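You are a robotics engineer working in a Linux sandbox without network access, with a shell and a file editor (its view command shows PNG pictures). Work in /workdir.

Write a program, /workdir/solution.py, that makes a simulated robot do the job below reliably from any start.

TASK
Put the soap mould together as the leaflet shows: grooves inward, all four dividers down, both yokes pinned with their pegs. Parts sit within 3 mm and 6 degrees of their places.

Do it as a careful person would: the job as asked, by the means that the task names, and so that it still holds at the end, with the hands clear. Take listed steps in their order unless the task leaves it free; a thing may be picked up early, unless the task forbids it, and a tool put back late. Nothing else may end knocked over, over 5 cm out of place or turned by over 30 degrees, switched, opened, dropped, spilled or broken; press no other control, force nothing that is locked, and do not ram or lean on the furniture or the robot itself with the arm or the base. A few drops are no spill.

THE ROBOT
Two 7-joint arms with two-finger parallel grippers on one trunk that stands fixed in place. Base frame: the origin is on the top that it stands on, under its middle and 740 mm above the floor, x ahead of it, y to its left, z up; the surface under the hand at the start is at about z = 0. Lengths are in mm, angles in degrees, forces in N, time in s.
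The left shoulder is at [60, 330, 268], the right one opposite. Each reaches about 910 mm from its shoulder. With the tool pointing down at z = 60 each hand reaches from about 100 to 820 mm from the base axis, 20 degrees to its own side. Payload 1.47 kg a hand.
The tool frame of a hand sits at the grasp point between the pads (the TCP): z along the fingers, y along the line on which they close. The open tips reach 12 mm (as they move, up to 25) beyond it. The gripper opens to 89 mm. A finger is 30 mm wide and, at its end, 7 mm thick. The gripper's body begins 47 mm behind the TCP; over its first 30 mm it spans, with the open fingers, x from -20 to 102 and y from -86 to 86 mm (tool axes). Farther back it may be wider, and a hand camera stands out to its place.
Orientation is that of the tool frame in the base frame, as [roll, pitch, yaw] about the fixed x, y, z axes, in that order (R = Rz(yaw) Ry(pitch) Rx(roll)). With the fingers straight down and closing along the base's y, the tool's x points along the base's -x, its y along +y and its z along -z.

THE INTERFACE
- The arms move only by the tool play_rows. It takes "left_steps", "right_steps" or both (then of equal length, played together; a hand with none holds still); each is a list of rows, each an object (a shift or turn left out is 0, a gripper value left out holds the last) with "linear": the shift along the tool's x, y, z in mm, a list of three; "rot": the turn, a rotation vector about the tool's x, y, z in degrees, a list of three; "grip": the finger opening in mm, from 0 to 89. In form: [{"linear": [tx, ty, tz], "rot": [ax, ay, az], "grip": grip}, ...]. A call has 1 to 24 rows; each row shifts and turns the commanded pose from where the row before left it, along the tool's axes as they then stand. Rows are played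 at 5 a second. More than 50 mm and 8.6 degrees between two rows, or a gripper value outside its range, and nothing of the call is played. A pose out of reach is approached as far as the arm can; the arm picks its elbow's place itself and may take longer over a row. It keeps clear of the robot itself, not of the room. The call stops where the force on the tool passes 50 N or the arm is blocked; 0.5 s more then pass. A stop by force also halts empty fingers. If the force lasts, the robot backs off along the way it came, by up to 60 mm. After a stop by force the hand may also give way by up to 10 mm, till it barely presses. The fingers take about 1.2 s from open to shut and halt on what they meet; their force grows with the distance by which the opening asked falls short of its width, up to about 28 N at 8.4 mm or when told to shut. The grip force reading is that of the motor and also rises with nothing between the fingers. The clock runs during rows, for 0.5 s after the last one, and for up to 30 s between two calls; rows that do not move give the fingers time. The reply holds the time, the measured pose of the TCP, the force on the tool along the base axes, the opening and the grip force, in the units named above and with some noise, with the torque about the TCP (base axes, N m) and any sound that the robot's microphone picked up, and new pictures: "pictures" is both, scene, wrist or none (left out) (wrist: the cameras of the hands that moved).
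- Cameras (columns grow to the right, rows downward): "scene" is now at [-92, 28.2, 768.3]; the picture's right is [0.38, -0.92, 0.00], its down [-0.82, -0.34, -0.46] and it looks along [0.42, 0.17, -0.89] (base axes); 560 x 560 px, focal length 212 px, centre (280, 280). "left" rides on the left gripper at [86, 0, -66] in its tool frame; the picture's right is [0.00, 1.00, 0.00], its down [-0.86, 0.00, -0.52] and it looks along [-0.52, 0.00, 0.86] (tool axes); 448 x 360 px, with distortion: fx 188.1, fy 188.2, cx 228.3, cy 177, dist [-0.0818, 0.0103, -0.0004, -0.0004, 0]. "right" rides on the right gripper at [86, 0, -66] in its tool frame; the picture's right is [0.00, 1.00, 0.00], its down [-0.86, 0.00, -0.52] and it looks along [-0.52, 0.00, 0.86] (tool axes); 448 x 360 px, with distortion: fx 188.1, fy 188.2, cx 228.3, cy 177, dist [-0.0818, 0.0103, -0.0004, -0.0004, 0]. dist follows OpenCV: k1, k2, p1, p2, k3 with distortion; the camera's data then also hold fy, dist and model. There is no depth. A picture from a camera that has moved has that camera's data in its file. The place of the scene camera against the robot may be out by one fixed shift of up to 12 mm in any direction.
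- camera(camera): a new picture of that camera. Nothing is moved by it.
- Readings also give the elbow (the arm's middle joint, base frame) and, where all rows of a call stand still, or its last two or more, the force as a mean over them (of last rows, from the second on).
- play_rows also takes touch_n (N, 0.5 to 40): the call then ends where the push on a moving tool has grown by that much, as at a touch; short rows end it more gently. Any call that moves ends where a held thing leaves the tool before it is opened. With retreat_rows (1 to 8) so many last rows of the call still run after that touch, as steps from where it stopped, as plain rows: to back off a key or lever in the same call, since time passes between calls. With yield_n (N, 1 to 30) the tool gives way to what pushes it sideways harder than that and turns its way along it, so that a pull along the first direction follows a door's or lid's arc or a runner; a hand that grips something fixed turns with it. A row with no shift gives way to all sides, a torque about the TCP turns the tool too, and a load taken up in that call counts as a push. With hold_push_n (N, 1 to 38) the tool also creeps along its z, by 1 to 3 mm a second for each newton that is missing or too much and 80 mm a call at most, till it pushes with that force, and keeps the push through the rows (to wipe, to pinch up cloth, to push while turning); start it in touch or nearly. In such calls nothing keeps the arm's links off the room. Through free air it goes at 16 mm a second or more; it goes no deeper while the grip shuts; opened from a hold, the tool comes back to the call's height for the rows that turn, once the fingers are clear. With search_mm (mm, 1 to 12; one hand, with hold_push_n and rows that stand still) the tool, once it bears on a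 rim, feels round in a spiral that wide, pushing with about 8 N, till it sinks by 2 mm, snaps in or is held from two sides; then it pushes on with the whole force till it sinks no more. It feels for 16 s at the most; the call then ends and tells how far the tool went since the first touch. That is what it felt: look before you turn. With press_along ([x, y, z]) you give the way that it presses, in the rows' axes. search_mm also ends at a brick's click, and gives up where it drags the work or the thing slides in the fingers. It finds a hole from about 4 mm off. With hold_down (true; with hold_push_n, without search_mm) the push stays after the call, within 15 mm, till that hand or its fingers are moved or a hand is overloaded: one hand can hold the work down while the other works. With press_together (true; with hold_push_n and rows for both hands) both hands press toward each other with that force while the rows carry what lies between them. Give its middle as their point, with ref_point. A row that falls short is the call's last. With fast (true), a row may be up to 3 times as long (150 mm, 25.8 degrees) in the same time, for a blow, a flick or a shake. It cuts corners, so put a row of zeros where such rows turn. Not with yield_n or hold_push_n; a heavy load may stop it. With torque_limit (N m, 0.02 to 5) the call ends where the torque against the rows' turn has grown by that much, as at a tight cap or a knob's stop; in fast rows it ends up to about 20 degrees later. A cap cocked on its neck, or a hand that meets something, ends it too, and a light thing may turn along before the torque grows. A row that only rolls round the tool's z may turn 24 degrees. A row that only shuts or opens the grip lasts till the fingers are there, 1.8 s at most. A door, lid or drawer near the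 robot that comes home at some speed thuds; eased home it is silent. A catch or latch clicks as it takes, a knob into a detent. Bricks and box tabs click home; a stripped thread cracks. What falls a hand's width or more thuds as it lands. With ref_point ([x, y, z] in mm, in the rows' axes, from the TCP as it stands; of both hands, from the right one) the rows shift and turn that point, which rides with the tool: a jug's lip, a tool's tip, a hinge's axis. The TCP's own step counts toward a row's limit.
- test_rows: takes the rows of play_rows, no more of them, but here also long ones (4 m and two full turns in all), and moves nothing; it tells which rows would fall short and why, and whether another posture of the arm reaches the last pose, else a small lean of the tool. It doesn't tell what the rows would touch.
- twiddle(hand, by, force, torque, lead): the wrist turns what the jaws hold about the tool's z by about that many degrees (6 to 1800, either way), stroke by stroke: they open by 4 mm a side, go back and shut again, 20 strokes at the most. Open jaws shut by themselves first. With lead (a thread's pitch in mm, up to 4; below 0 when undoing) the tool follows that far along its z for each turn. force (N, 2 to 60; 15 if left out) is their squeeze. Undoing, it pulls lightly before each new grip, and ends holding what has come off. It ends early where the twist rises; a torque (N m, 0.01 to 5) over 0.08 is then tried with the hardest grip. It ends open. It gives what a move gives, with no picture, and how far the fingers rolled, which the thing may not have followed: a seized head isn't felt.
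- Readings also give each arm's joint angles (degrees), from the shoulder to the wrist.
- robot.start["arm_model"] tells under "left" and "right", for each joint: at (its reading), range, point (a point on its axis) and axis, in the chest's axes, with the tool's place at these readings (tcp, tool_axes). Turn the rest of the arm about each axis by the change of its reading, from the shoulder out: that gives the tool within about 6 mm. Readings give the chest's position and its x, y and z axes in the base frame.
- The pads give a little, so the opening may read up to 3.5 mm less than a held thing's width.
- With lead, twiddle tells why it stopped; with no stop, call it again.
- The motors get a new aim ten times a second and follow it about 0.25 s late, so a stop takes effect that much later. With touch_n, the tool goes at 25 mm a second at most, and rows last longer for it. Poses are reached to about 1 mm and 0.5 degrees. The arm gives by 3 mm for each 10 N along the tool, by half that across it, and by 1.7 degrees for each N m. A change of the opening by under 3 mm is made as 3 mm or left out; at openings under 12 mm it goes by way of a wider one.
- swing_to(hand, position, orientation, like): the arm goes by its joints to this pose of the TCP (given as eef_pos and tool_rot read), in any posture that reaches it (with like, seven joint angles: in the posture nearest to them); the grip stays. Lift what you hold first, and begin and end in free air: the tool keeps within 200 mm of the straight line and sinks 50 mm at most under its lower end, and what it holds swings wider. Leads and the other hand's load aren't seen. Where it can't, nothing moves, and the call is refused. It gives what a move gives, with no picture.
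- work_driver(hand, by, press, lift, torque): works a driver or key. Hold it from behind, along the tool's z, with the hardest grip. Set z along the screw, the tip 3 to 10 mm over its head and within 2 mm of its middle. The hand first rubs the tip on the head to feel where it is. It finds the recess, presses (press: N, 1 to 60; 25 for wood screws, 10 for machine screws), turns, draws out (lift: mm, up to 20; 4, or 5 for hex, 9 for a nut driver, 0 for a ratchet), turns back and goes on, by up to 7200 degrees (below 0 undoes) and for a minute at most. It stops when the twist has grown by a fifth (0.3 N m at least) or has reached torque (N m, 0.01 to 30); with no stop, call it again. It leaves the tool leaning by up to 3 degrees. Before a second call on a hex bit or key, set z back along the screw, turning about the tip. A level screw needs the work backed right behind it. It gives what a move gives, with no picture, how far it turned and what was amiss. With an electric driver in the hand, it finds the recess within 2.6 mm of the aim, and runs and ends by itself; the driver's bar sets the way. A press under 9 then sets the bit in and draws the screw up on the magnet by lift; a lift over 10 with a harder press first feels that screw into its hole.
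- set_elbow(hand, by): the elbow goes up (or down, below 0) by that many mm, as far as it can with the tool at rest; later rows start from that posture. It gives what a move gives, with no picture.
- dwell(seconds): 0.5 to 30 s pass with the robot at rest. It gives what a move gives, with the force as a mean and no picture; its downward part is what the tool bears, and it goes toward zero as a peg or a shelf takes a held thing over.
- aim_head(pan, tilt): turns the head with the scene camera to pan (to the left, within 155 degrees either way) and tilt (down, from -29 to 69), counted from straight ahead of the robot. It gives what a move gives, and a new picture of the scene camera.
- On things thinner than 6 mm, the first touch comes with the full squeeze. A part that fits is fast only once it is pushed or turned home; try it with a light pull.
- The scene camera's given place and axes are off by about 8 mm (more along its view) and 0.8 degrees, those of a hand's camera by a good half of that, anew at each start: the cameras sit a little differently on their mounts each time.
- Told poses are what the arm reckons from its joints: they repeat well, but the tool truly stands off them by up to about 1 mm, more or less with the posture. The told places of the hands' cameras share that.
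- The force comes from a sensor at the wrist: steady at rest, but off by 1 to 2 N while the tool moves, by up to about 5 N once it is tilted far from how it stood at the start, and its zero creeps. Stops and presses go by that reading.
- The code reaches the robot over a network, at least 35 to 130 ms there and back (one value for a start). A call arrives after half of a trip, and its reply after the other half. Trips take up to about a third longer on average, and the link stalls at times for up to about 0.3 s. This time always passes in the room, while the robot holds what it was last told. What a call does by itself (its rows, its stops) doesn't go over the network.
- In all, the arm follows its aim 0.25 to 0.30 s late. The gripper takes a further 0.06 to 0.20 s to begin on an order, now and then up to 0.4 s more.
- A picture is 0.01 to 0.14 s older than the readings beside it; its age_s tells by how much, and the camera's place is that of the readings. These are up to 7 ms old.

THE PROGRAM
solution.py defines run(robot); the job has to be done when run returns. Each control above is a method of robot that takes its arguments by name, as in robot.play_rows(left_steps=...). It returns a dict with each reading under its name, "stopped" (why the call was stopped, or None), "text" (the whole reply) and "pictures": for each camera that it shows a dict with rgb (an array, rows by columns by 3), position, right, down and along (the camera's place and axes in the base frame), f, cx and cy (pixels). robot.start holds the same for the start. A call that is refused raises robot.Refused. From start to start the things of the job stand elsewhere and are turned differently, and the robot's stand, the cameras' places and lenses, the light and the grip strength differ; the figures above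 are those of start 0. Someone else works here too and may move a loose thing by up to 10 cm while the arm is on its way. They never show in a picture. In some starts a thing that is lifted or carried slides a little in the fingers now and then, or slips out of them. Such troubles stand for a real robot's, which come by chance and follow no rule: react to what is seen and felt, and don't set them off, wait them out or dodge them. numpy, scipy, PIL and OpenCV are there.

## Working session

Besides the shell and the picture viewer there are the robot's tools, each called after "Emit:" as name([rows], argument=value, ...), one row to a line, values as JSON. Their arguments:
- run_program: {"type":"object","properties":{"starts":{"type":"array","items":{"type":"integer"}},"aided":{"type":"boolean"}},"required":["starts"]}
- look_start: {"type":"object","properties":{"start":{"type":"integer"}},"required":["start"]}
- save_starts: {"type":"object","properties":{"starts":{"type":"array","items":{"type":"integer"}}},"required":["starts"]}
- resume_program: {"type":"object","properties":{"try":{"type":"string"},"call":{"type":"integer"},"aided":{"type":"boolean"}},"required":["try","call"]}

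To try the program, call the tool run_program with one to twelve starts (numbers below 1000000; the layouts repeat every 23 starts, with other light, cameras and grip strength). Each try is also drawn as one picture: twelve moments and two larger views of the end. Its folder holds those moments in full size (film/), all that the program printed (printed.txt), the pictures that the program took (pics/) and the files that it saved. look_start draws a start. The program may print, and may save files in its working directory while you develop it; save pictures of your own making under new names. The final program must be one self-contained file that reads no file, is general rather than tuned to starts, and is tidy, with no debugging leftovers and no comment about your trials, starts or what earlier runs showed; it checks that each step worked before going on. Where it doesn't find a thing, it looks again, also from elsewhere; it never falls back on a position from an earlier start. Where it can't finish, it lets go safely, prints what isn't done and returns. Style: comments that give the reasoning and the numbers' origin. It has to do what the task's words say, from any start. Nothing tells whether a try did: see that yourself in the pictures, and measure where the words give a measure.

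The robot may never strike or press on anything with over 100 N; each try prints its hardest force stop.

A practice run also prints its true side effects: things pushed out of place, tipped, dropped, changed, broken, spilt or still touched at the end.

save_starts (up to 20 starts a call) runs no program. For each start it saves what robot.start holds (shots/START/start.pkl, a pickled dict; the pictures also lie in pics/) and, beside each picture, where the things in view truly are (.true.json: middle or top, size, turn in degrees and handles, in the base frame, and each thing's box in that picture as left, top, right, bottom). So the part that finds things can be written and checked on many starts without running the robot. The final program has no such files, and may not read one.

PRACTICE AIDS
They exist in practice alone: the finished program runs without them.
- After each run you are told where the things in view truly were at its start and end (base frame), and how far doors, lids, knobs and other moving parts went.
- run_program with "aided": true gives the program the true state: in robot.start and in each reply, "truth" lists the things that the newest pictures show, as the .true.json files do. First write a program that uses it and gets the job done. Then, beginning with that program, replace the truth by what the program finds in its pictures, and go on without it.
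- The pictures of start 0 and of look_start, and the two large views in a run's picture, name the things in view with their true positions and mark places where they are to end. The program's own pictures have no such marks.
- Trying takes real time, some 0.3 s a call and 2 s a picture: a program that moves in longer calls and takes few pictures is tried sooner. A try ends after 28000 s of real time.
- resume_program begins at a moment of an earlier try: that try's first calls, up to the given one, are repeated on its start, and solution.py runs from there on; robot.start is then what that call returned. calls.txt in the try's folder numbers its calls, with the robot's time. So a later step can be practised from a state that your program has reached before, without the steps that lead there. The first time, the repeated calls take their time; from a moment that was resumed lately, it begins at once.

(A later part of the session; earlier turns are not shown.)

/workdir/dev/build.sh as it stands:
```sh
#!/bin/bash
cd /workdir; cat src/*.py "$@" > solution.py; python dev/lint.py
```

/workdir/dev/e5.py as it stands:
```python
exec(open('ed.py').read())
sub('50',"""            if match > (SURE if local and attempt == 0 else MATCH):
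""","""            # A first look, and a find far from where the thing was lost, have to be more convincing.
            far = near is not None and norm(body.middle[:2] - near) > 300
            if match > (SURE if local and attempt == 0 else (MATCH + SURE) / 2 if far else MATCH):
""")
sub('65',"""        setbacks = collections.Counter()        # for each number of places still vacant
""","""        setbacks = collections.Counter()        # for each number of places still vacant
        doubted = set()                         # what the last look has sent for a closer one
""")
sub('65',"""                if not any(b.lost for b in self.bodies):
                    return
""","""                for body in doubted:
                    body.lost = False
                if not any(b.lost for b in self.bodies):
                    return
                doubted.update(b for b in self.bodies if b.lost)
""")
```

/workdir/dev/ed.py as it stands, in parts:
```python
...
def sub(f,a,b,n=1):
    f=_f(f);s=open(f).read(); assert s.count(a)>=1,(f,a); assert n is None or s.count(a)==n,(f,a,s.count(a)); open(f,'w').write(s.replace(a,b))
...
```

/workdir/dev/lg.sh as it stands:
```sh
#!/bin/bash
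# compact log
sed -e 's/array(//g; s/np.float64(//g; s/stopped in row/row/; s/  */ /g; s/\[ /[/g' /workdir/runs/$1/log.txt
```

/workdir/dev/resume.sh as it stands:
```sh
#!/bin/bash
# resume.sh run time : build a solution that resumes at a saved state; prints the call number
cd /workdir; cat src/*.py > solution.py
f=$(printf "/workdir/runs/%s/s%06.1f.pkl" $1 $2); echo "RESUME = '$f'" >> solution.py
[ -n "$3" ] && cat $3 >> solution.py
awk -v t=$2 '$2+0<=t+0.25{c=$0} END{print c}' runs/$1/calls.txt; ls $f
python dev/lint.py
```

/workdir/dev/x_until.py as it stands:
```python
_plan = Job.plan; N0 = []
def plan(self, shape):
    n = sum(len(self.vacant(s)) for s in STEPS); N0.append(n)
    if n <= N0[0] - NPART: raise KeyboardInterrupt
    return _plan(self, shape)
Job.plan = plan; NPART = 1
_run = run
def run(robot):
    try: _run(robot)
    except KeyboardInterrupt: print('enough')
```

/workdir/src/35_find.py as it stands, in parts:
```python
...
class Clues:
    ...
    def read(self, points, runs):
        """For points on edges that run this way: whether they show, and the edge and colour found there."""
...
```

```bash
cd /workdir/dev; python - <<'E'
s=open('e5.py').read();s=s[:s.rindex("sub('65'")].replace("what the last look has sent for a closer one","what the final look has already sent for a closer one");exec(s)
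E
cd ..; sed -n '/def assemble/,/def give_up/p' src/65_plan.py | tail -16; bash dev/resume.sh 027_start8 120.2 dev/x_until.py
```

```text
                        raise
                    print(f'Trying again: {trouble}.')
                    step.arm.grudges.append(step.goal)
                self.just_found = None
            else:
                views = []
                for x in END_X:
                    views += self.look_at(apply(self.base.T, (x / 2, 0, 0))[:2], views, CLOSE_HEIGHT)
                # The yokes hide the end blocks, but could not be pinned without them.
                self.inspect(views, [b for shape in STEPS for b in self.mounted(shape) if shape is not END and b not in doubted])
                if all(b in doubted for b in self.bodies if b.lost):
                    return
                doubted.update(b for b in self.bodies if b.lost)
        raise Trouble('too many tries have failed')

    def give_up(self):
54 120.2 s play_rows
/workdir/runs/027_start8/s0120.2.pkl
lint ok
unused: ['HOLDER_FLOOR']
```

Emit:
resume_program(try="027_start8", call=54, aided=true)

```text
start 8: the program ran to its end; ended at 265 s after 64 calls; force stops 0; side effects: none; picture: runs/028_start8/film.png
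truly, at the start (base frame, mm): mould base middle [305.0, 118.0, 10.0], turned 1.0 degrees; grooved side middle [247.0, 491.0, 33.0], turned 65.0 degrees; end block middle [324.0, 261.0, 28.0], turned 131.0 degrees; blue yoke middle [401.0, 413.0, 15.0], turned -176.0 degrees; locking peg middle [265.0, -40.0, 25.0], turned -45.0 degrees; grooved side middle [284.0, -199.0, 33.0], turned -89.0 degrees; end block middle [196.0, 289.0, 28.0], turned -53.0 degrees; blue yoke middle [416.0, 620.0, 15.0], turned -75.0 degrees; locking peg middle [99.0, -4.0, 25.0], turned -173.0 degrees; divider middle [412.0, -137.0, 42.0], turned -103.0 degrees; divider middle [401.0, -186.0, 42.0], turned -103.0 degrees; divider middle [390.0, -234.0, 42.0], turned -103.0 degrees; divider middle [379.0, -283.0, 42.0], turned -103.0 degrees; soap pot middle [630.0, 590.0, 65.0], turned -82.0 degrees; leaflet middle [645.0, 165.0, 133.0], turned -87.0 degrees; divider holder middle [389.0, -239.0, 9.0], turned -103.0 degrees
truly, at the end (base frame, mm): mould base middle [300.0, 116.0, 10.0], turned 1.0 degrees; grooved side middle [247.0, 491.0, 33.0], turned 65.0 degrees; end block middle [324.0, 261.0, 28.0], turned 131.0 degrees; blue yoke middle [401.0, 413.0, 15.0], turned -176.0 degrees; locking peg middle [265.0, -40.0, 25.0], turned -45.0 degrees; grooved side middle [301.0, 70.0, 44.0], turned -179.0 degrees; end block middle [196.0, 289.0, 28.0], turned -53.0 degrees; blue yoke middle [416.0, 620.0, 15.0], turned -75.0 degrees; locking peg middle [99.0, -4.0, 25.0], turned -173.0 degrees; divider middle [412.0, -137.0, 42.0], turned -103.0 degrees; divider middle [401.0, -186.0, 42.0], turned -103.0 degrees; divider middle [390.0, -234.0, 42.0], turned -103.0 degrees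; divider middle [379.0, -283.0, 42.0], turned -103.0 degrees; divider holder middle [389.0, -239.0, 9.0], turned -103.0 degrees; leaflet middle [645.0, 165.0, 133.0], turned -87.0 degrees
enough
```

```bash
cd /workdir; bash dev/lg.sh 028_start8 | cut -c1-150; bash dev/build.sh
```

```text
@120.2
 marks [-0.02 -15.23 0. -17.75]
find grooved side 0.77 [259.77 -198.88 8.03] -96.37 [0. 1. -0.] 4
@155.3
plan grooved side 39.95 ('right', 'take', [233.35, -138.07, 19.63]), [0., -0., -1.]), -96.37031362778765)) 11s
 marks [0. -3.87 0. -5.16]
check grooved side 0.93 [0.19 0.21 0.1 0. 0. 0.05]
 k001
feel row 14 (r [0.95 0.46 -5.67 -0.01 0. 0.02] 4.99
grip 66.00 [-0.5 0. 0. ] [0.35 -0.14 -0.17 -0.01 0. 0.02]
@196.7
plan grooved side 32.58 ('right', 'hand_over', [372.48, 73.07, 271.09]), [0.13, 0.66, -0.74]), 165.75333277465526)) 3s
over 0.82 [0.72 0.43 1.42 -0.64 0.04 0.04] None k002
 marks [3. 0. 0. -3.]
grip 16.10 [-0.1 -0.5 0.2] [0.16 0.31 0.43 0.16 0.09 -0.01]
 handed [0.1 -0.6 0.3] 16.10
@228.8
plan grooved side 0.17 ('left', 'insert', [266.53, 71.44, 77.08]), [-0., 0., -1.]), -178.85539103015074)) 0s
 regard 0.72 [0.3 -0.28 1.7 0.05 0.11 -0.07]
 base 0.87 [-0.12 0.93 -0.01]
 k003
 regard 0.73 [0.3 -0.27 1.74 0.08 0.11 -0.08]
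 base 0.64 [-0.13 0.25 0.03]
 k004
 down False [0.5 -0.6 0.3] 0.28
 k005
 placed grooved side 0.98 [0.41 -45.3 10.97] [-0.12 -0.01 0.11] height 0.11
 marks [3.84 0. 0. -2.18]
@264.8
lint ok
unused: ['HOLDER_FLOOR']
```

Emit:
run_program(starts=[24,29,34,36,39,40,42,43], aided=true)

```text
start 24: the program ran to its end; ended at 769 s after 462 calls; force stops 0; side effects: none; picture: runs/029_start24/film.png
truly, at the start (base frame, mm): mould base middle [231.0, -117.0, 10.0], turned -176.0 degrees; grooved side middle [282.0, 299.0, 33.0], turned 79.0 degrees; end block middle [401.0, 275.0, 28.0], turned 105.0 degrees; blue yoke middle [432.0, 124.0, 15.0], turned 3.0 degrees; grooved side middle [247.0, -408.0, 33.0], turned -90.0 degrees; end block middle [165.0, 137.0, 28.0], turned -86.0 degrees; blue yoke middle [460.0, 420.0, 15.0], turned -25.0 degrees; locking peg middle [499.0, -363.0, 25.0], turned 5.0 degrees; divider middle [350.0, -299.0, 42.0], turned -89.0 degrees; divider middle [350.0, -349.0, 42.0], turned -89.0 degrees; divider middle [351.0, -399.0, 42.0], turned -89.0 degrees; divider middle [351.0, -449.0, 42.0], turned -89.0 degrees; leaflet middle [606.0, -106.0, 133.0], turned -94.0 degrees; divider holder middle [351.0, -404.0, 9.0], turned -89.0 degrees
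truly, at the end (base frame, mm): mould base middle [230.0, -114.0, 10.0], turned -176.0 degrees; grooved side middle [227.0, -68.0, 44.0], turned 4.0 degrees; end block middle [334.0, -105.0, 48.0], turned 4.0 degrees; blue yoke middle [334.0, -105.0, 76.0], turned 4.0 degrees; locking peg middle [127.0, -121.0, 86.0], turned -106.0 degrees; grooved side middle [233.0, -159.0, 44.0], turned -176.0 degrees; end block middle [127.0, -121.0, 48.0], turned -177.0 degrees; blue yoke middle [127.0, -121.0, 76.0], turned 4.0 degrees; locking peg middle [334.0, -105.0, 86.0], turned -138.0 degrees; divider middle [250.0, -111.0, 58.0], turned 3.0 degrees; divider middle [211.0, -114.0, 58.0], turned 3.0 degrees; divider middle [172.0, -117.0, 58.0], turned 4.0 degrees; divider middle [288.0, -109.0, 58.0], turned 4.0 degrees; divider holder middle [350.0, -396.0, 9.0], turned -93.0 degrees; leaflet middle [606.0, -106.0, 133.0], turned -94.0 degrees
Trying again: the divider has slipped out of the fingers.
Trying again: the divider has slipped out of the fingers.
The mould is put together.

start 29: the program ran to its end; ended at 754 s after 442 calls; force stops 0; side effects: none; picture: runs/029_start29/film.png
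truly, at the start (base frame, mm): mould base middle [176.0, 14.0, 10.0], turned -99.0 degrees; grooved side middle [215.0, 358.0, 33.0], turned 88.0 degrees; end block middle [154.0, 283.0, 28.0], turned -29.0 degrees; blue yoke middle [406.0, 315.0, 15.0], turned -101.0 degrees; locking peg middle [90.0, -216.0, 25.0], turned -9.0 degrees; grooved side middle [241.0, -324.0, 33.0], turned -108.0 degrees; end block middle [418.0, 167.0, 28.0], turned 40.0 degrees; blue yoke middle [307.0, 422.0, 15.0], turned 146.0 degrees; locking peg middle [369.0, -109.0, 25.0], turned 112.0 degrees; divider middle [387.0, -211.0, 42.0], turned -92.0 degrees; divider middle [385.0, -261.0, 42.0], turned -92.0 degrees; divider middle [384.0, -311.0, 42.0], turned -92.0 degrees; divider middle [383.0, -361.0, 42.0], turned -92.0 degrees; divider holder middle [384.0, -316.0, 9.0], turned -92.0 degrees; leaflet middle [640.0, -78.0, 133.0], turned -90.0 degrees
truly, at the end (base frame, mm): mould base middle [178.0, 14.0, 10.0], turned -100.0 degrees; grooved side middle [134.0, 21.0, 44.0], turned 80.0 degrees; end block middle [197.0, 116.0, 48.0], turned 80.0 degrees; blue yoke middle [197.0, 115.0, 76.0], turned -100.0 degrees; locking peg middle [160.0, -89.0, 86.0], turned -43.0 degrees; grooved side middle [223.0, 6.0, 44.0], turned -100.0 degrees; end block middle [160.0, -89.0, 48.0], turned -100.0 degrees; blue yoke middle [160.0, -89.0, 76.0], turned 80.0 degrees; locking peg middle [197.0, 115.0, 86.0], turned -162.0 degrees; divider middle [182.0, 33.0, 58.0], turned -100.0 degrees; divider middle [189.0, 71.0, 58.0], turned -100.0 degrees; divider middle [169.0, -44.0, 58.0], turned -100.0 degrees; divider middle [174.0, -5.0, 58.0], turned -100.0 degrees; divider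 holder middle [384.0, -316.0, 9.0], turned -92.0 degrees
The mould is put together.

start 34: the program ran to its end; ended at 755 s after 440 calls; force stops 0; side effects: none; picture: runs/029_start34/film.png
truly, at the start (base frame, mm): mould base middle [353.0, 103.0, 10.0], turned 58.0 degrees; grooved side middle [222.0, 431.0, 33.0], turned 87.0 degrees; end block middle [163.0, 279.0, 28.0], turned -18.0 degrees; blue yoke middle [413.0, 355.0, 15.0], turned -65.0 degrees; locking peg middle [167.0, -273.0, 25.0], turned 55.0 degrees; grooved side middle [132.0, -108.0, 33.0], turned -82.0 degrees; end block middle [115.0, 107.0, 28.0], turned 71.0 degrees; blue yoke middle [333.0, 524.0, 15.0], turned -44.0 degrees; locking peg middle [444.0, -229.0, 25.0], turned -68.0 degrees; divider middle [350.0, -105.0, 42.0], turned -90.0 degrees; divider middle [350.0, -155.0, 42.0], turned -90.0 degrees; divider middle [350.0, -205.0, 42.0], turned -90.0 degrees; divider middle [350.0, -255.0, 42.0], turned -90.0 degrees; divider holder middle [350.0, -210.0, 9.0], turned -90.0 degrees; leaflet middle [642.0, 124.0, 133.0], turned -93.0 degrees
truly, at the end (base frame, mm): mould base middle [352.0, 102.0, 10.0], turned 58.0 degrees; grooved side middle [391.0, 78.0, 44.0], turned -122.0 degrees; end block middle [298.0, 14.0, 48.0], turned 58.0 degrees; blue yoke middle [406.0, 190.0, 76.0], turned -122.0 degrees; locking peg middle [406.0, 191.0, 86.0], turned 173.0 degrees; grooved side middle [314.0, 126.0, 44.0], turned 58.0 degrees; end block middle [406.0, 191.0, 48.0], turned 58.0 degrees; blue yoke middle [298.0, 14.0, 76.0], turned -122.0 degrees; locking peg middle [298.0, 13.0, 86.0], turned -101.0 degrees; divider middle [362.0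, 118.0, 58.0], turned -122.0 degrees; divider middle [322.0, 52.0, 58.0], turned -122.0 degrees; divider middle [383.0, 152.0, 58.0], turned -122.0 degrees; divider middle [341.0, 86.0, 58.0], turned -122.0 degrees; divider holder middle [350.0, -210.0, 9.0], turned -90.0 degrees; leaflet middle [642.0, 124.0, 133.0], turned -93.0 degrees
The mould is put together.

start 36: the program ran to its end; ended at 706 s after 418 calls; force stops 0; side effects: none; picture: runs/029_start36/film.png
truly, at the start (base frame, mm): mould base middle [242.0, 172.0, 10.0], turned 176.0 degrees; grooved side middle [250.0, 569.0, 33.0], turned 91.0 degrees; end block middle [138.0, 557.0, 28.0], turned -117.0 degrees; blue yoke middle [422.0, 552.0, 15.0], turned -70.0 degrees; locking peg middle [318.0, 52.0, 25.0], turned -87.0 degrees; grooved side middle [121.0, -81.0, 33.0], turned -91.0 degrees; end block middle [193.0, 410.0, 28.0], turned 30.0 degrees; blue yoke middle [404.0, 362.0, 15.0], turned 138.0 degrees; locking peg middle [429.0, -68.0, 25.0], turned -53.0 degrees; divider middle [341.0, -6.0, 42.0], turned -89.0 degrees; divider middle [342.0, -56.0, 42.0], turned -89.0 degrees; divider middle [343.0, -106.0, 42.0], turned -89.0 degrees; divider middle [344.0, -156.0, 42.0], turned -89.0 degrees; leaflet middle [594.0, 117.0, 133.0], turned -90.0 degrees; divider holder middle [343.0, -111.0, 9.0], turned -89.0 degrees; soap pot middle [630.0, 690.0, 65.0], turned -82.0 degrees
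truly, at the end (base frame, mm): mould base middle [241.0, 171.0, 10.0], turned 175.0 degrees; grooved side middle [238.0, 126.0, 44.0], turned 175.0 degrees; end block middle [346.0, 161.0, 48.0], turned 175.0 degrees; blue yoke middle [139.0, 179.0, 76.0], turned -5.0 degrees; locking peg middle [139.0, 179.0, 86.0], turned -77.0 degrees; grooved side middle [246.0, 216.0, 44.0], turned -5.0 degrees; end block middle [138.0, 179.0, 48.0], turned 175.0 degrees; blue yoke middle [346.0, 162.0, 76.0], turned -4.0 degrees; locking peg middle [346.0, 161.0, 86.0], turned 33.0 degrees; divider middle [183.0, 177.0, 58.0], turned 175.0 degrees; divider middle [222.0, 173.0, 58.0], turned 175.0 degrees; divider middle [300.0, 166.0, 58.0], turned -5.0 degrees; divider middle [261.0, 170.0, 58.0], turned -5.0 degrees; leaflet middle [594.0, 117.0, 133.0], turned -90.0 degrees; divider holder middle [343.0, -111.0, 9.0], turned -89.0 degrees
The mould is put together.

start 39: the program ran to its end; ended at 751 s after 446 calls; force stops 0; side effects: none; picture: runs/029_start39/film.png
truly, at the start (base frame, mm): mould base middle [296.0, 276.0, 10.0], turned 160.0 degrees; grooved side middle [234.0, 663.0, 33.0], turned 83.0 degrees; end block middle [309.0, 458.0, 28.0], turned 142.0 degrees; blue yoke middle [403.0, 811.0, 15.0], turned -43.0 degrees; locking peg middle [79.0, 97.0, 25.0], turned 127.0 degrees; grooved side middle [222.0, 6.0, 33.0], turned -87.0 degrees; end block middle [332.0, 610.0, 28.0], turned 149.0 degrees; blue yoke middle [136.0, 544.0, 15.0], turned 4.0 degrees; locking peg middle [508.0, 102.0, 25.0], turned 32.0 degrees; divider middle [351.0, 66.0, 42.0], turned -97.0 degrees; divider middle [345.0, 16.0, 42.0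], turned -97.0 degrees; divider middle [339.0, -33.0, 42.0], turned -97.0 degrees; divider middle [333.0, -83.0, 42.0], turned -97.0 degrees; divider holder middle [338.0, -38.0, 9.0], turned -97.0 degrees; leaflet middle [611.0, 347.0, 133.0], turned -90.0 degrees
truly, at the end (base frame, mm): mould base middle [297.0, 276.0, 10.0], turned 160.0 degrees; grooved side middle [313.0, 319.0, 44.0], turned -20.0 degrees; blue yoke middle [394.0, 241.0, 76.0], turned 160.0 degrees; locking peg middle [200.0, 312.0, 86.0], turned 178.0 degrees; grooved side middle [281.0, 233.0, 44.0], turned 160.0 degrees; end block middle [395.0, 241.0, 48.0], turned -20.0 degrees; blue yoke middle [199.0, 312.0, 76.0], turned -20.0 degrees; locking peg middle [395.0, 241.0, 86.0], turned -55.0 degrees; divider middle [315.0, 269.0, 58.0], turned -20.0 degrees; divider middle [279.0, 283.0, 58.0], turned 160.0 degrees; divider middle [242.0, 295.0, 58.0], turned -20.0 degrees; divider middle [352.0, 256.0, 58.0], turned 160.0 degrees; leaflet middle [611.0, 347.0, 133.0], turned -90.0 degrees
Trying again: the peg has slipped out of the fingers.
The mould is put together.

start 40: the program ran to its end; ended at 717 s after 421 calls; force stops 0; side effects: none; picture: runs/029_start40/film.png
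truly, at the start (base frame, mm): mould base middle [248.0, -118.0, 10.0], turned 1.0 degrees; grooved side middle [163.0, 149.0, 33.0], turned 91.0 degrees; end block middle [303.0, -329.0, 28.0], turned -66.0 degrees; blue yoke middle [332.0, 60.0, 15.0], turned 164.0 degrees; locking peg middle [351.0, -713.0, 25.0], turned -171.0 degrees; grooved side middle [202.0, -416.0, 33.0], turned -98.0 degrees; end block middle [233.0, 88.0, 28.0], turned 171.0 degrees; blue yoke middle [337.0, 213.0, 15.0], turned 117.0 degrees; divider middle [326.0, -407.0, 42.0], turned -89.0 degrees; divider middle [326.0, -457.0, 42.0], turned -89.0 degrees; divider middle [327.0, -507.0, 42.0], turned -89.0 degrees; divider middle [328.0, -557.0, 42.0], turned -89.0 degrees; leaflet middle [622.0, -311.0, 133.0], turned -89.0 degrees; soap pot middle [630.0, 290.0, 65.0], turned -82.0 degrees; divider holder middle [327.0, -512.0, 9.0], turned -89.0 degrees
truly, at the end (base frame, mm): mould base middle [257.0, -118.0, 10.0], turned 2.0 degrees; grooved side middle [258.0, -164.0, 44.0], turned -178.0 degrees; end block middle [153.0, -121.0, 48.0], turned 2.0 degrees; blue yoke middle [361.0, -115.0, 76.0], turned -178.0 degrees; locking peg middle [361.0, -114.0, 86.0], turned 10.0 degrees; grooved side middle [255.0, -73.0, 44.0], turned 2.0 degrees; end block middle [361.0, -114.0, 48.0], turned -178.0 degrees; blue yoke middle [152.0, -121.0, 76.0], turned -179.0 degrees; locking peg middle [152.0, -121.0, 86.0], turned 79.0 degrees; divider middle [199.0, -120.0, 58.0], turned 2.0 degrees; divider middle [315.0, -116.0, 58.0], turned 2.0 degrees; divider middle [237.0, -118.0, 58.0], turned 2.0 degrees; divider middle [276.0, -118.0, 58.0], turned 2.0 degrees; leaflet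 middle [622.0, -311.0, 133.0], turned -89.0 degrees; divider holder middle [327.0, -512.0, 9.0], turned -89.0 degrees
The mould is put together.

start 42: the program ran to its end; ended at 731 s after 436 calls; force stops 0; side effects: none; picture: runs/029_start42/film.png
truly, at the start (base frame, mm): mould base middle [170.0, -99.0, 10.0], turned 105.0 degrees; grooved side middle [298.0, 202.0, 33.0], turned 66.0 degrees; end block middle [48.0, 138.0, 28.0], turned -178.0 degrees; blue yoke middle [410.0, -27.0, 15.0], turned -83.0 degrees; locking peg middle [418.0, -540.0, 25.0], turned -80.0 degrees; grooved side middle [193.0, -426.0, 33.0], turned -109.0 degrees; end block middle [419.0, 127.0, 28.0], turned 179.0 degrees; blue yoke middle [380.0, 405.0, 15.0], turned -126.0 degrees; locking peg middle [329.0, -512.0, 25.0], turned -96.0 degrees; divider middle [363.0, -198.0, 42.0], turned -86.0 degrees; divider middle [366.0, -248.0, 42.0], turned -86.0 degrees; divider middle [369.0, -298.0, 42.0], turned -86.0 degrees; divider middle [372.0, -348.0, 42.0], turned -86.0 degrees; divider holder middle [369.0, -303.0, 9.0], turned -86.0 degrees; leaflet middle [609.0, -139.0, 133.0], turned -93.0 degrees
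truly, at the end (base frame, mm): mould base middle [172.0, -97.0, 10.0], turned 104.0 degrees; grooved side middle [216.0, -86.0, 44.0], turned -76.0 degrees; end block middle [198.0, -198.0, 48.0], turned 104.0 degrees; blue yoke middle [198.0, -198.0, 76.0], turned -76.0 degrees; locking peg middle [199.0, -197.0, 86.0], turned -51.0 degrees; grooved side middle [128.0, -108.0, 44.0], turned 104.0 degrees; end block middle [146.0, 4.0, 48.0], turned -76.0 degrees; blue yoke middle [146.0, 3.0, 76.0], turned -76.0 degrees; locking peg middle [146.0, 4.0, 86.0], turned -66.0 degrees; divider middle [167.0, -78.0, 58.0], turned -76.0 degrees; divider middle [177.0, -116.0, 58.0], turned -76.0 degrees; divider middle [157.0, -40.0, 58.0], turned -76.0 degrees; divider middle [186.0, -154.0, 58.0], turned -76.0 degrees; divider holder middle [369.0, -303.0, 9.0], turned -86.0 degrees; leaflet middle [609.0, -139.0, 133.0], turned -93.0 degrees
The mould is put together.

start 43: the program ran to its end; ended at 813 s after 450 calls; force stops 0; side effects: none; picture: runs/029_start43/film.png
truly, at the start (base frame, mm): mould base middle [337.0, 6.0, 10.0], turned -117.0 degrees; grooved side middle [236.0, 367.0, 33.0], turned 86.0 degrees; end block middle [337.0, 314.0, 28.0], turned -94.0 degrees; blue yoke middle [99.0, 147.0, 15.0], turned -147.0 degrees; locking peg middle [161.0, -343.0, 9.0], turned 94.0 degrees; grooved side middle [231.0, -360.0, 33.0], turned -98.0 degrees; end block middle [320.0, 231.0, 28.0], turned 89.0 degrees; blue yoke middle [360.0, 426.0, 15.0], turned 88.0 degrees; locking peg middle [416.0, -432.0, 25.0], turned -103.0 degrees; divider middle [338.0, -202.0, 42.0], turned -88.0 degrees; divider middle [339.0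, -252.0, 42.0], turned -88.0 degrees; divider middle [341.0, -302.0, 42.0], turned -88.0 degrees; divider middle [343.0, -352.0, 42.0], turned -88.0 degrees; leaflet middle [601.0, 90.0, 133.0], turned -87.0 degrees; divider holder middle [341.0, -307.0, 9.0], turned -88.0 degrees
truly, at the end (base frame, mm): mould base middle [336.0, 6.0, 10.0], turned -117.0 degrees; grooved side middle [376.0, -15.0, 44.0], turned -117.0 degrees; end block middle [288.0, -87.0, 48.0], turned -117.0 degrees; blue yoke middle [288.0, -86.0, 76.0], turned -117.0 degrees; locking peg middle [288.0, -86.0, 86.0], turned 150.0 degrees; grooved side middle [295.0, 27.0, 44.0], turned 63.0 degrees; end block middle [383.0, 99.0, 48.0], turned -117.0 degrees; blue yoke middle [383.0, 99.0, 76.0], turned 63.0 degrees; locking peg middle [383.0, 99.0, 86.0], turned -115.0 degrees; divider middle [327.0, -12.0, 58.0], turned -117.0 degrees; divider middle [362.0, 58.0, 58.0], turned 63.0 degrees; divider middle [309.0, -46.0, 58.0], turned -117.0 degrees; divider middle [344.0, 24.0, 58.0], turned -117.0 degrees; divider holder middle [341.0, -307.0, 9.0], turned -88.0 degrees; leaflet middle [601.0, 90.0, 133.0], turned -87.0 degrees
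The mould is put together.
```

```bash
cd /workdir; ls; wc -l src/*; ls runs | tail -20; cat dev/build.sh
```

```text
dev
pics
runs
shots
solution.py
src
start0
tab.py
    98 src/10_geometry.py
    38 src/15_consts.py
   130 src/20_shapes.py
   363 src/30_fit.py
   333 src/35_find.py
   203 src/40_arm.py
   254 src/50_bench.py
   132 src/55_grasps.py
   275 src/60_job.py
   228 src/65_plan.py
    44 src/70_debug.py
  2098 total
027_start14
027_start15
027_start16
027_start17
027_start2
027_start21
027_start3
027_start4
027_start5
027_start6
027_start8
028_start8
029_start24
029_start29
029_start34
029_start36
029_start39
029_start40
029_start42
029_start43
#!/bin/bash
cd /workdir; cat src/*.py "$@" > solution.py; python dev/lint.py
```

```bash
cd /workdir; cat src/10_geometry.py src/15_consts.py src/20_shapes.py
```

```text
import collections
import contextlib
import functools
import itertools

import cv2
import numpy as np
from scipy import ndimage
from scipy.spatial.distance import cdist
from scipy.spatial.transform import Rotation

# ---------------------------------------------------------------- poses
# A pose is a 4 x 4 matrix. Lengths are in mm, angles in degrees, forces in N.


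def pose(at=(0, 0, 0), turn=(0, 0, 0)):
    """The pose at a point, turned by a rotation vector."""
    T = np.eye(4)
    T[:3, :3] = cv2.Rodrigues(np.radians(turn))[0]
    T[:3, 3] = at
    return T


def shift(x=0.0, y=0.0, z=0.0):
    return pose((x, y, z))


def spin(x=0.0, y=0.0, z=0.0):
    return pose(turn=(x, y, z))


def frame(at, y, up):
    """The pose at a point with this y axis, and its z axis as near to `up` as can be."""
    x = np.cross(y, up)
    T = pose(at)
    T[:3, :3] = np.transpose([v / norm(v) for v in (x, y, np.cross(x, y))])
    return T


def inv(T):
    out = np.eye(4)
    out[:3, :3] = T[:3, :3].T
    out[:3, 3] = -T[:3, :3].T @ T[:3, 3]
    return out


def apply(T, points):
    return np.asarray(points, float) @ T[:3, :3].T + T[:3, 3]


def turn_of(R):
    return np.degrees(Rotation.from_matrix(R[:3, :3]).as_rotvec())


def offset(T, T0):
    """Shift and turn that lead from T0 to T, in the axes that both are given in."""
    return np.r_[T[:3, 3] - T0[:3, 3], turn_of(T[:3, :3] @ T0[:3, :3].T)]


def moved(T, step):
    """T shifted and turned about its own origin: the reverse of offset."""
    out = pose(T[:3, 3] + step[:3], step[3:])
    out[:3, :3] = out[:3, :3] @ T[:3, :3]
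    return out


def yaw_of(T):
    return np.degrees(np.arctan2(T[1, 0], T[0, 0]))


def wrap(angle, period=360.0):
    return (angle + period / 2) % period - period / 2


def norm(v):
    return np.linalg.norm(v, axis=-1)


def box(x, y, z):
    """An upright box as its two corners; a single number stands for -it to +it."""
    return np.array([(-r, r) if np.isscalar(r) else sorted(r) for r in (x, y, z)], float).T


def corners(b):
    return np.array(list(itertools.product(*b.T)))


def skin(b, step=15.0):
    """Points spread over a box's faces."""
    grid = np.array(list(itertools.product(
        *(np.linspace(low, high, int(np.ceil((high - low) / step)) + 1) for low, high in b.T))))
    return grid[((grid == b[0]) | (grid == b[1])).any(1)]


def box_distance(points, boxes):
    """From points to the nearest of some boxes; below zero inside one."""
    beyond = np.maximum(boxes[:, 0] - points[:, None], points[:, None] - boxes[:, 1])
    return (norm(np.maximum(beyond, 0)) + np.minimum(beyond.max(-1), 0)).min(1)


# ---------------------------------------------------------------- the robot
# Links in the arm's plane as (out, up) at zero angles, from robot.start['arm_model'].
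UPPER_ARM, FOREARM, WRIST = np.array([52.5, 293.0]), np.array([-77.5, 342.5]), np.array([76.0, 247.0])
POSTS = np.array([(0, 0), (60, 330), (60, -330)])    # where the mast and the arms stand on the table
# The hand camera in the tool frame, as told: it leans 31 degrees toward the fingers.
HAND_CAMERA = shift(86.5, 0, -66.5) @ spin(y=-31.14) @ spin(z=90)
# Likely errors, as three shifts and three turns: a camera on its mount, an arm at its told pose.
CAMERA_MOUNT = np.array([4, 4, 8, 0.35, 0.35, 0.35])
ARM_SLACK = np.array([0.35, 0.35, 0.35, 0.04, 0.04, 0.04])
EDGE_NOISE = 0.4                # pixels, on a clear edge


def tip_reach(opening):
    """How far the finger tips stand beyond the TCP: they come forward on an arc as they shut."""
    return np.interp(opening, (0, 20, 40, 60, 75, 89), (25, 24.8, 23.3, 20, 16.5, 12))


def gripper_boxes(opening):
    """The hand in the tool frame, as its camera shows it: tips, fingers, links, body."""
    tip, half = tip_reach(opening), opening / 2
    pieces = [(15, half, half + 7, tip - 17, tip), (15, half, half + 12, tip - 37, tip - 15),
              (18, half + 2, half + 22, tip - 50, tip - 35), (18, half + 2, half + 42, -50, tip - 45)]
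    return np.array([box(x, (s * y0, s * y1), (z0, z1)) for x, y0, y1, z0, z1 in pieces for s in (1, -1)]
                    + [box((-20, 45), 86, (-120, -47))])


def hand_boxes(opening):
    """The fingers, the knuckles, the body and the camera, in the tool frame."""
    rest = [box((-22, 45), min(86, opening / 2 + 48), (-80, -47)), box(40, 52, (-170, -80)),
            box((45, 104), 25, (-105, -47))]
    return np.array([*gripper_boxes(opening)[:-1], *rest])


@functools.cache
def hand_skin(opening):
    return np.concatenate([skin(b) for b in hand_boxes(opening)])


class Shape:
    """A part as boxes less cut-outs, with the edges that a camera can see on it.

    Its origin is the middle of its underside, x runs along it and y through its thickness.
    `falls` are the turns that bring it onto the other faces on which it can come to rest.
    """

    def __init__(self, name, colour, solids, cuts=(), rings=(), rods=(), falls=()):
        self.name, self.colour, self.rods = name, colour, rods
        self.bounds = np.array([np.min(solids, (0, 1)), np.max(solids, (0, 1))])
        self.size = self.bounds[1] - self.bounds[0]
        grid = [np.unique(np.array([*solids, *cuts])[:, :, k]) for k in range(3)]
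        mids = np.stack(np.meshgrid(*[(g[1:] + g[:-1]) / 2 for g in grid], indexing='ij'), -1)
        full = np.zeros(mids.shape[:3], bool)
        for blocks, value in ((solids, True), (cuts, False)):
            for b in blocks:
                full[((mids > b[0]) & (mids < b[1])).all(-1)] = value
        self.boxes = self._merge_cells(grid, full)
        self.hull = np.array(solids)
        outer = corners(self.bounds) * (np.sqrt(2), np.sqrt(2), 1) if rods else corners(self.bounds)
        self.rests = [shift(z=-apply(T, outer)[:, 2].min()) @ T for T in (np.eye(4), *falls)]
        edges = [] if rods else self._find_edges(grid, full)
        for x, y, z, radius in rings:
            a = np.linspace(0, 2 * np.pi, 13)
            # The chords' middles, where they are sampled, lie on the circle.
            r = radius / np.cos(a[1] / 2)
            rim = np.c_[x + r * np.cos(a), y + r * np.sin(a), np.full(len(a), z)]
            edges += list(zip(rim[:-1], rim[1:]))
        self.edges = np.array(edges)

    @staticmethod
    def _merge_cells(grid, full):
        left, boxes = full.copy(), []
        while left.any():
            lo = np.argwhere(left)[0]
            hi = lo + 1
            for k in (2, 1, 0):
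                while hi[k] < full.shape[k]:
                    hi[k] += 1
                    if not full[tuple(map(slice, lo, hi))].all():
                        hi[k] -= 1
                        break
            left[tuple(map(slice, lo, hi))] = False
            boxes.append([[g[i] for g, i in zip(grid, end)] for end in (lo, hi)])
        return np.array(boxes)

    @staticmethod
    def _find_edges(grid, full):
        """A grid line is an edge where one or three of the four cells round it are filled."""
        edges = []
        for k in range(3):
            a, b = (k + 1) % 3, (k + 2) % 3
            f = np.pad(full.transpose(k, a, b), 1).astype(int)
            odd = (f[:, 1:, 1:] + f[:, :-1, 1:] + f[:, 1:, :-1] + f[:, :-1, :-1]) % 2
            for i, j in np.argwhere(odd.any(0)):
                for run in np.flatnonzero(np.diff(odd[:, i, j])).reshape(-1, 2):
                    ends = np.zeros((2, 3))
                    ends[:, k], ends[:, a], ends[:, b] = grid[k][run], grid[a][i], grid[b][j]
                    edges.append(ends)
        return edges

    def edges_from(self, eye):
        """The edges, with the outlines of the round pieces as they show from a point."""
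        edges = list(self.edges)
        for radius, z0, z1 in self.rods:
            a = np.arctan2(eye[1], eye[0])
            half = np.arccos(radius / max(norm(eye[:2]), radius))
            for b in (a - half, a + half):
                edges.append([[radius * np.cos(b), radius * np.sin(b), z] for z in (z0, z1)])
        return np.array(edges)

    def distance(self, points):
        return box_distance(points, self.hull)


class Leaflet(Shape):
    """A wedge whose face leans back by 28 degrees. Steps inside it stand for what it hides."""
    yaws = range(-30, 31)                       # it faces the robot

    def __init__(self):
        super().__init__('leaflet', 'other', [box((0.53 * z - 96, 96 - 0.2 * z), 210, (0, z)) for z in range(1, 266, 33)])

    def distance(self, points):
        face = (0.53 * points[:, 2] - points[:, 0] - 96.5) / np.hypot(1, 0.53)
        return np.maximum(face, box_distance(points, self.bounds[None])) - FURNITURE_MARGIN


class Pot(Shape):
    """A round pot with two wire handles that stand out along the table."""
    yaws = (0,)

    def __init__(self):
        super().__init__('pot', 'other', [box(x, y, (0, 130)) for x, y in ((87, 37), (67, 67), (37, 87))])

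    def distance(self, points):
        handles = box_distance(points, box(55, 141, (85, 125))[None])
        return np.minimum(handles, np.maximum(norm(points[:, :2]) - 95, points[:, 2] - 130)) - FURNITURE_MARGIN


FURNITURE = Leaflet(), Pot()
FURNITURE_MARGIN = 4.0                          # these two are placed less finely than the parts

# ---------------------------------------------------------------- the kit
# Sizes come from fitting these shapes to close-up pictures; the play is 0.5 to 1 mm a side.
POCKET_Y, POCKET_FLOOR, BASE_TOP, RIM = 45.5, 11.0, 20.0, 77.0
END_X, DIVIDER_X = (-104.2, 104.2), (-58.5, -19.5, 19.5, 58.5)
HOLDER_X, HOLDER_FLOOR = (-105, -55, -5, 45), 4.0
YOKE_LEGS, PEG_SHANK = 16.0, 30.0

BASE = Shape('mould base', 'red', [box(150, 72, (0, BASE_TOP))],
             [box(130.5, (y - 8.5, y + 8.5), (POCKET_FLOOR, BASE_TOP)) for y in (-POCKET_Y, POCKET_Y)])
# The grooves face -y, and end where the side goes into its pocket.
SIDE = Shape('grooved side', 'ochre', [box(130, 8, (0, 66))],
             [box((x - half, x + half), (-8, -2.9), (BASE_TOP - POCKET_FLOOR, 66))
              for places, half in ((END_X, 9.75), (DIVIDER_X, 3.25)) for x in places],
             falls=[spin(x=90), spin(x=-90), spin(x=180)])
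END = Shape('end block', 'red', [box(41.5, 9, (0, 56.5))], rings=[(0, 0, 56.5, 4.4)],
            falls=[spin(x=90), spin(y=90), spin(x=180)])
DIVIDER = Shape('divider', 'steel', [box(41.6, 2.5, (0, 56)), box(15.7, 2.5, (56, 76))], falls=[spin(x=90)])
YOKE = Shape('yoke', 'blue', [box(68, 10, (0, 30))], [box(54, 10, (0, YOKE_LEGS))], rings=[(0, 0, 30, 4.4)],
             falls=[spin(x=90), spin(x=180)])
# A round piece hides at least as much as the square box that fits inside it.
PEG = Shape('peg', 'red', [box(2.3, 2.3, (0, PEG_SHANK)), box(6.3, 6.3, (PEG_SHANK, 49))],
            rings=[(0, 0, PEG_SHANK, 9), (0, 0, 45.7, 9)], rods=[(3.3, 2, PEG_SHANK), (9, PEG_SHANK, 45.7)],
            falls=[spin(x=90), spin(x=180)])
HOLDER = Shape('divider holder', 'green', [box(130, 50, (0, 18))],
               [box((x - 3.25, x + 3.25), 42.5, (HOLDER_FLOOR, 18)) for x in HOLDER_X],
               rings=[(105, y, 18, 4.6) for y in (-25, 25)])
```

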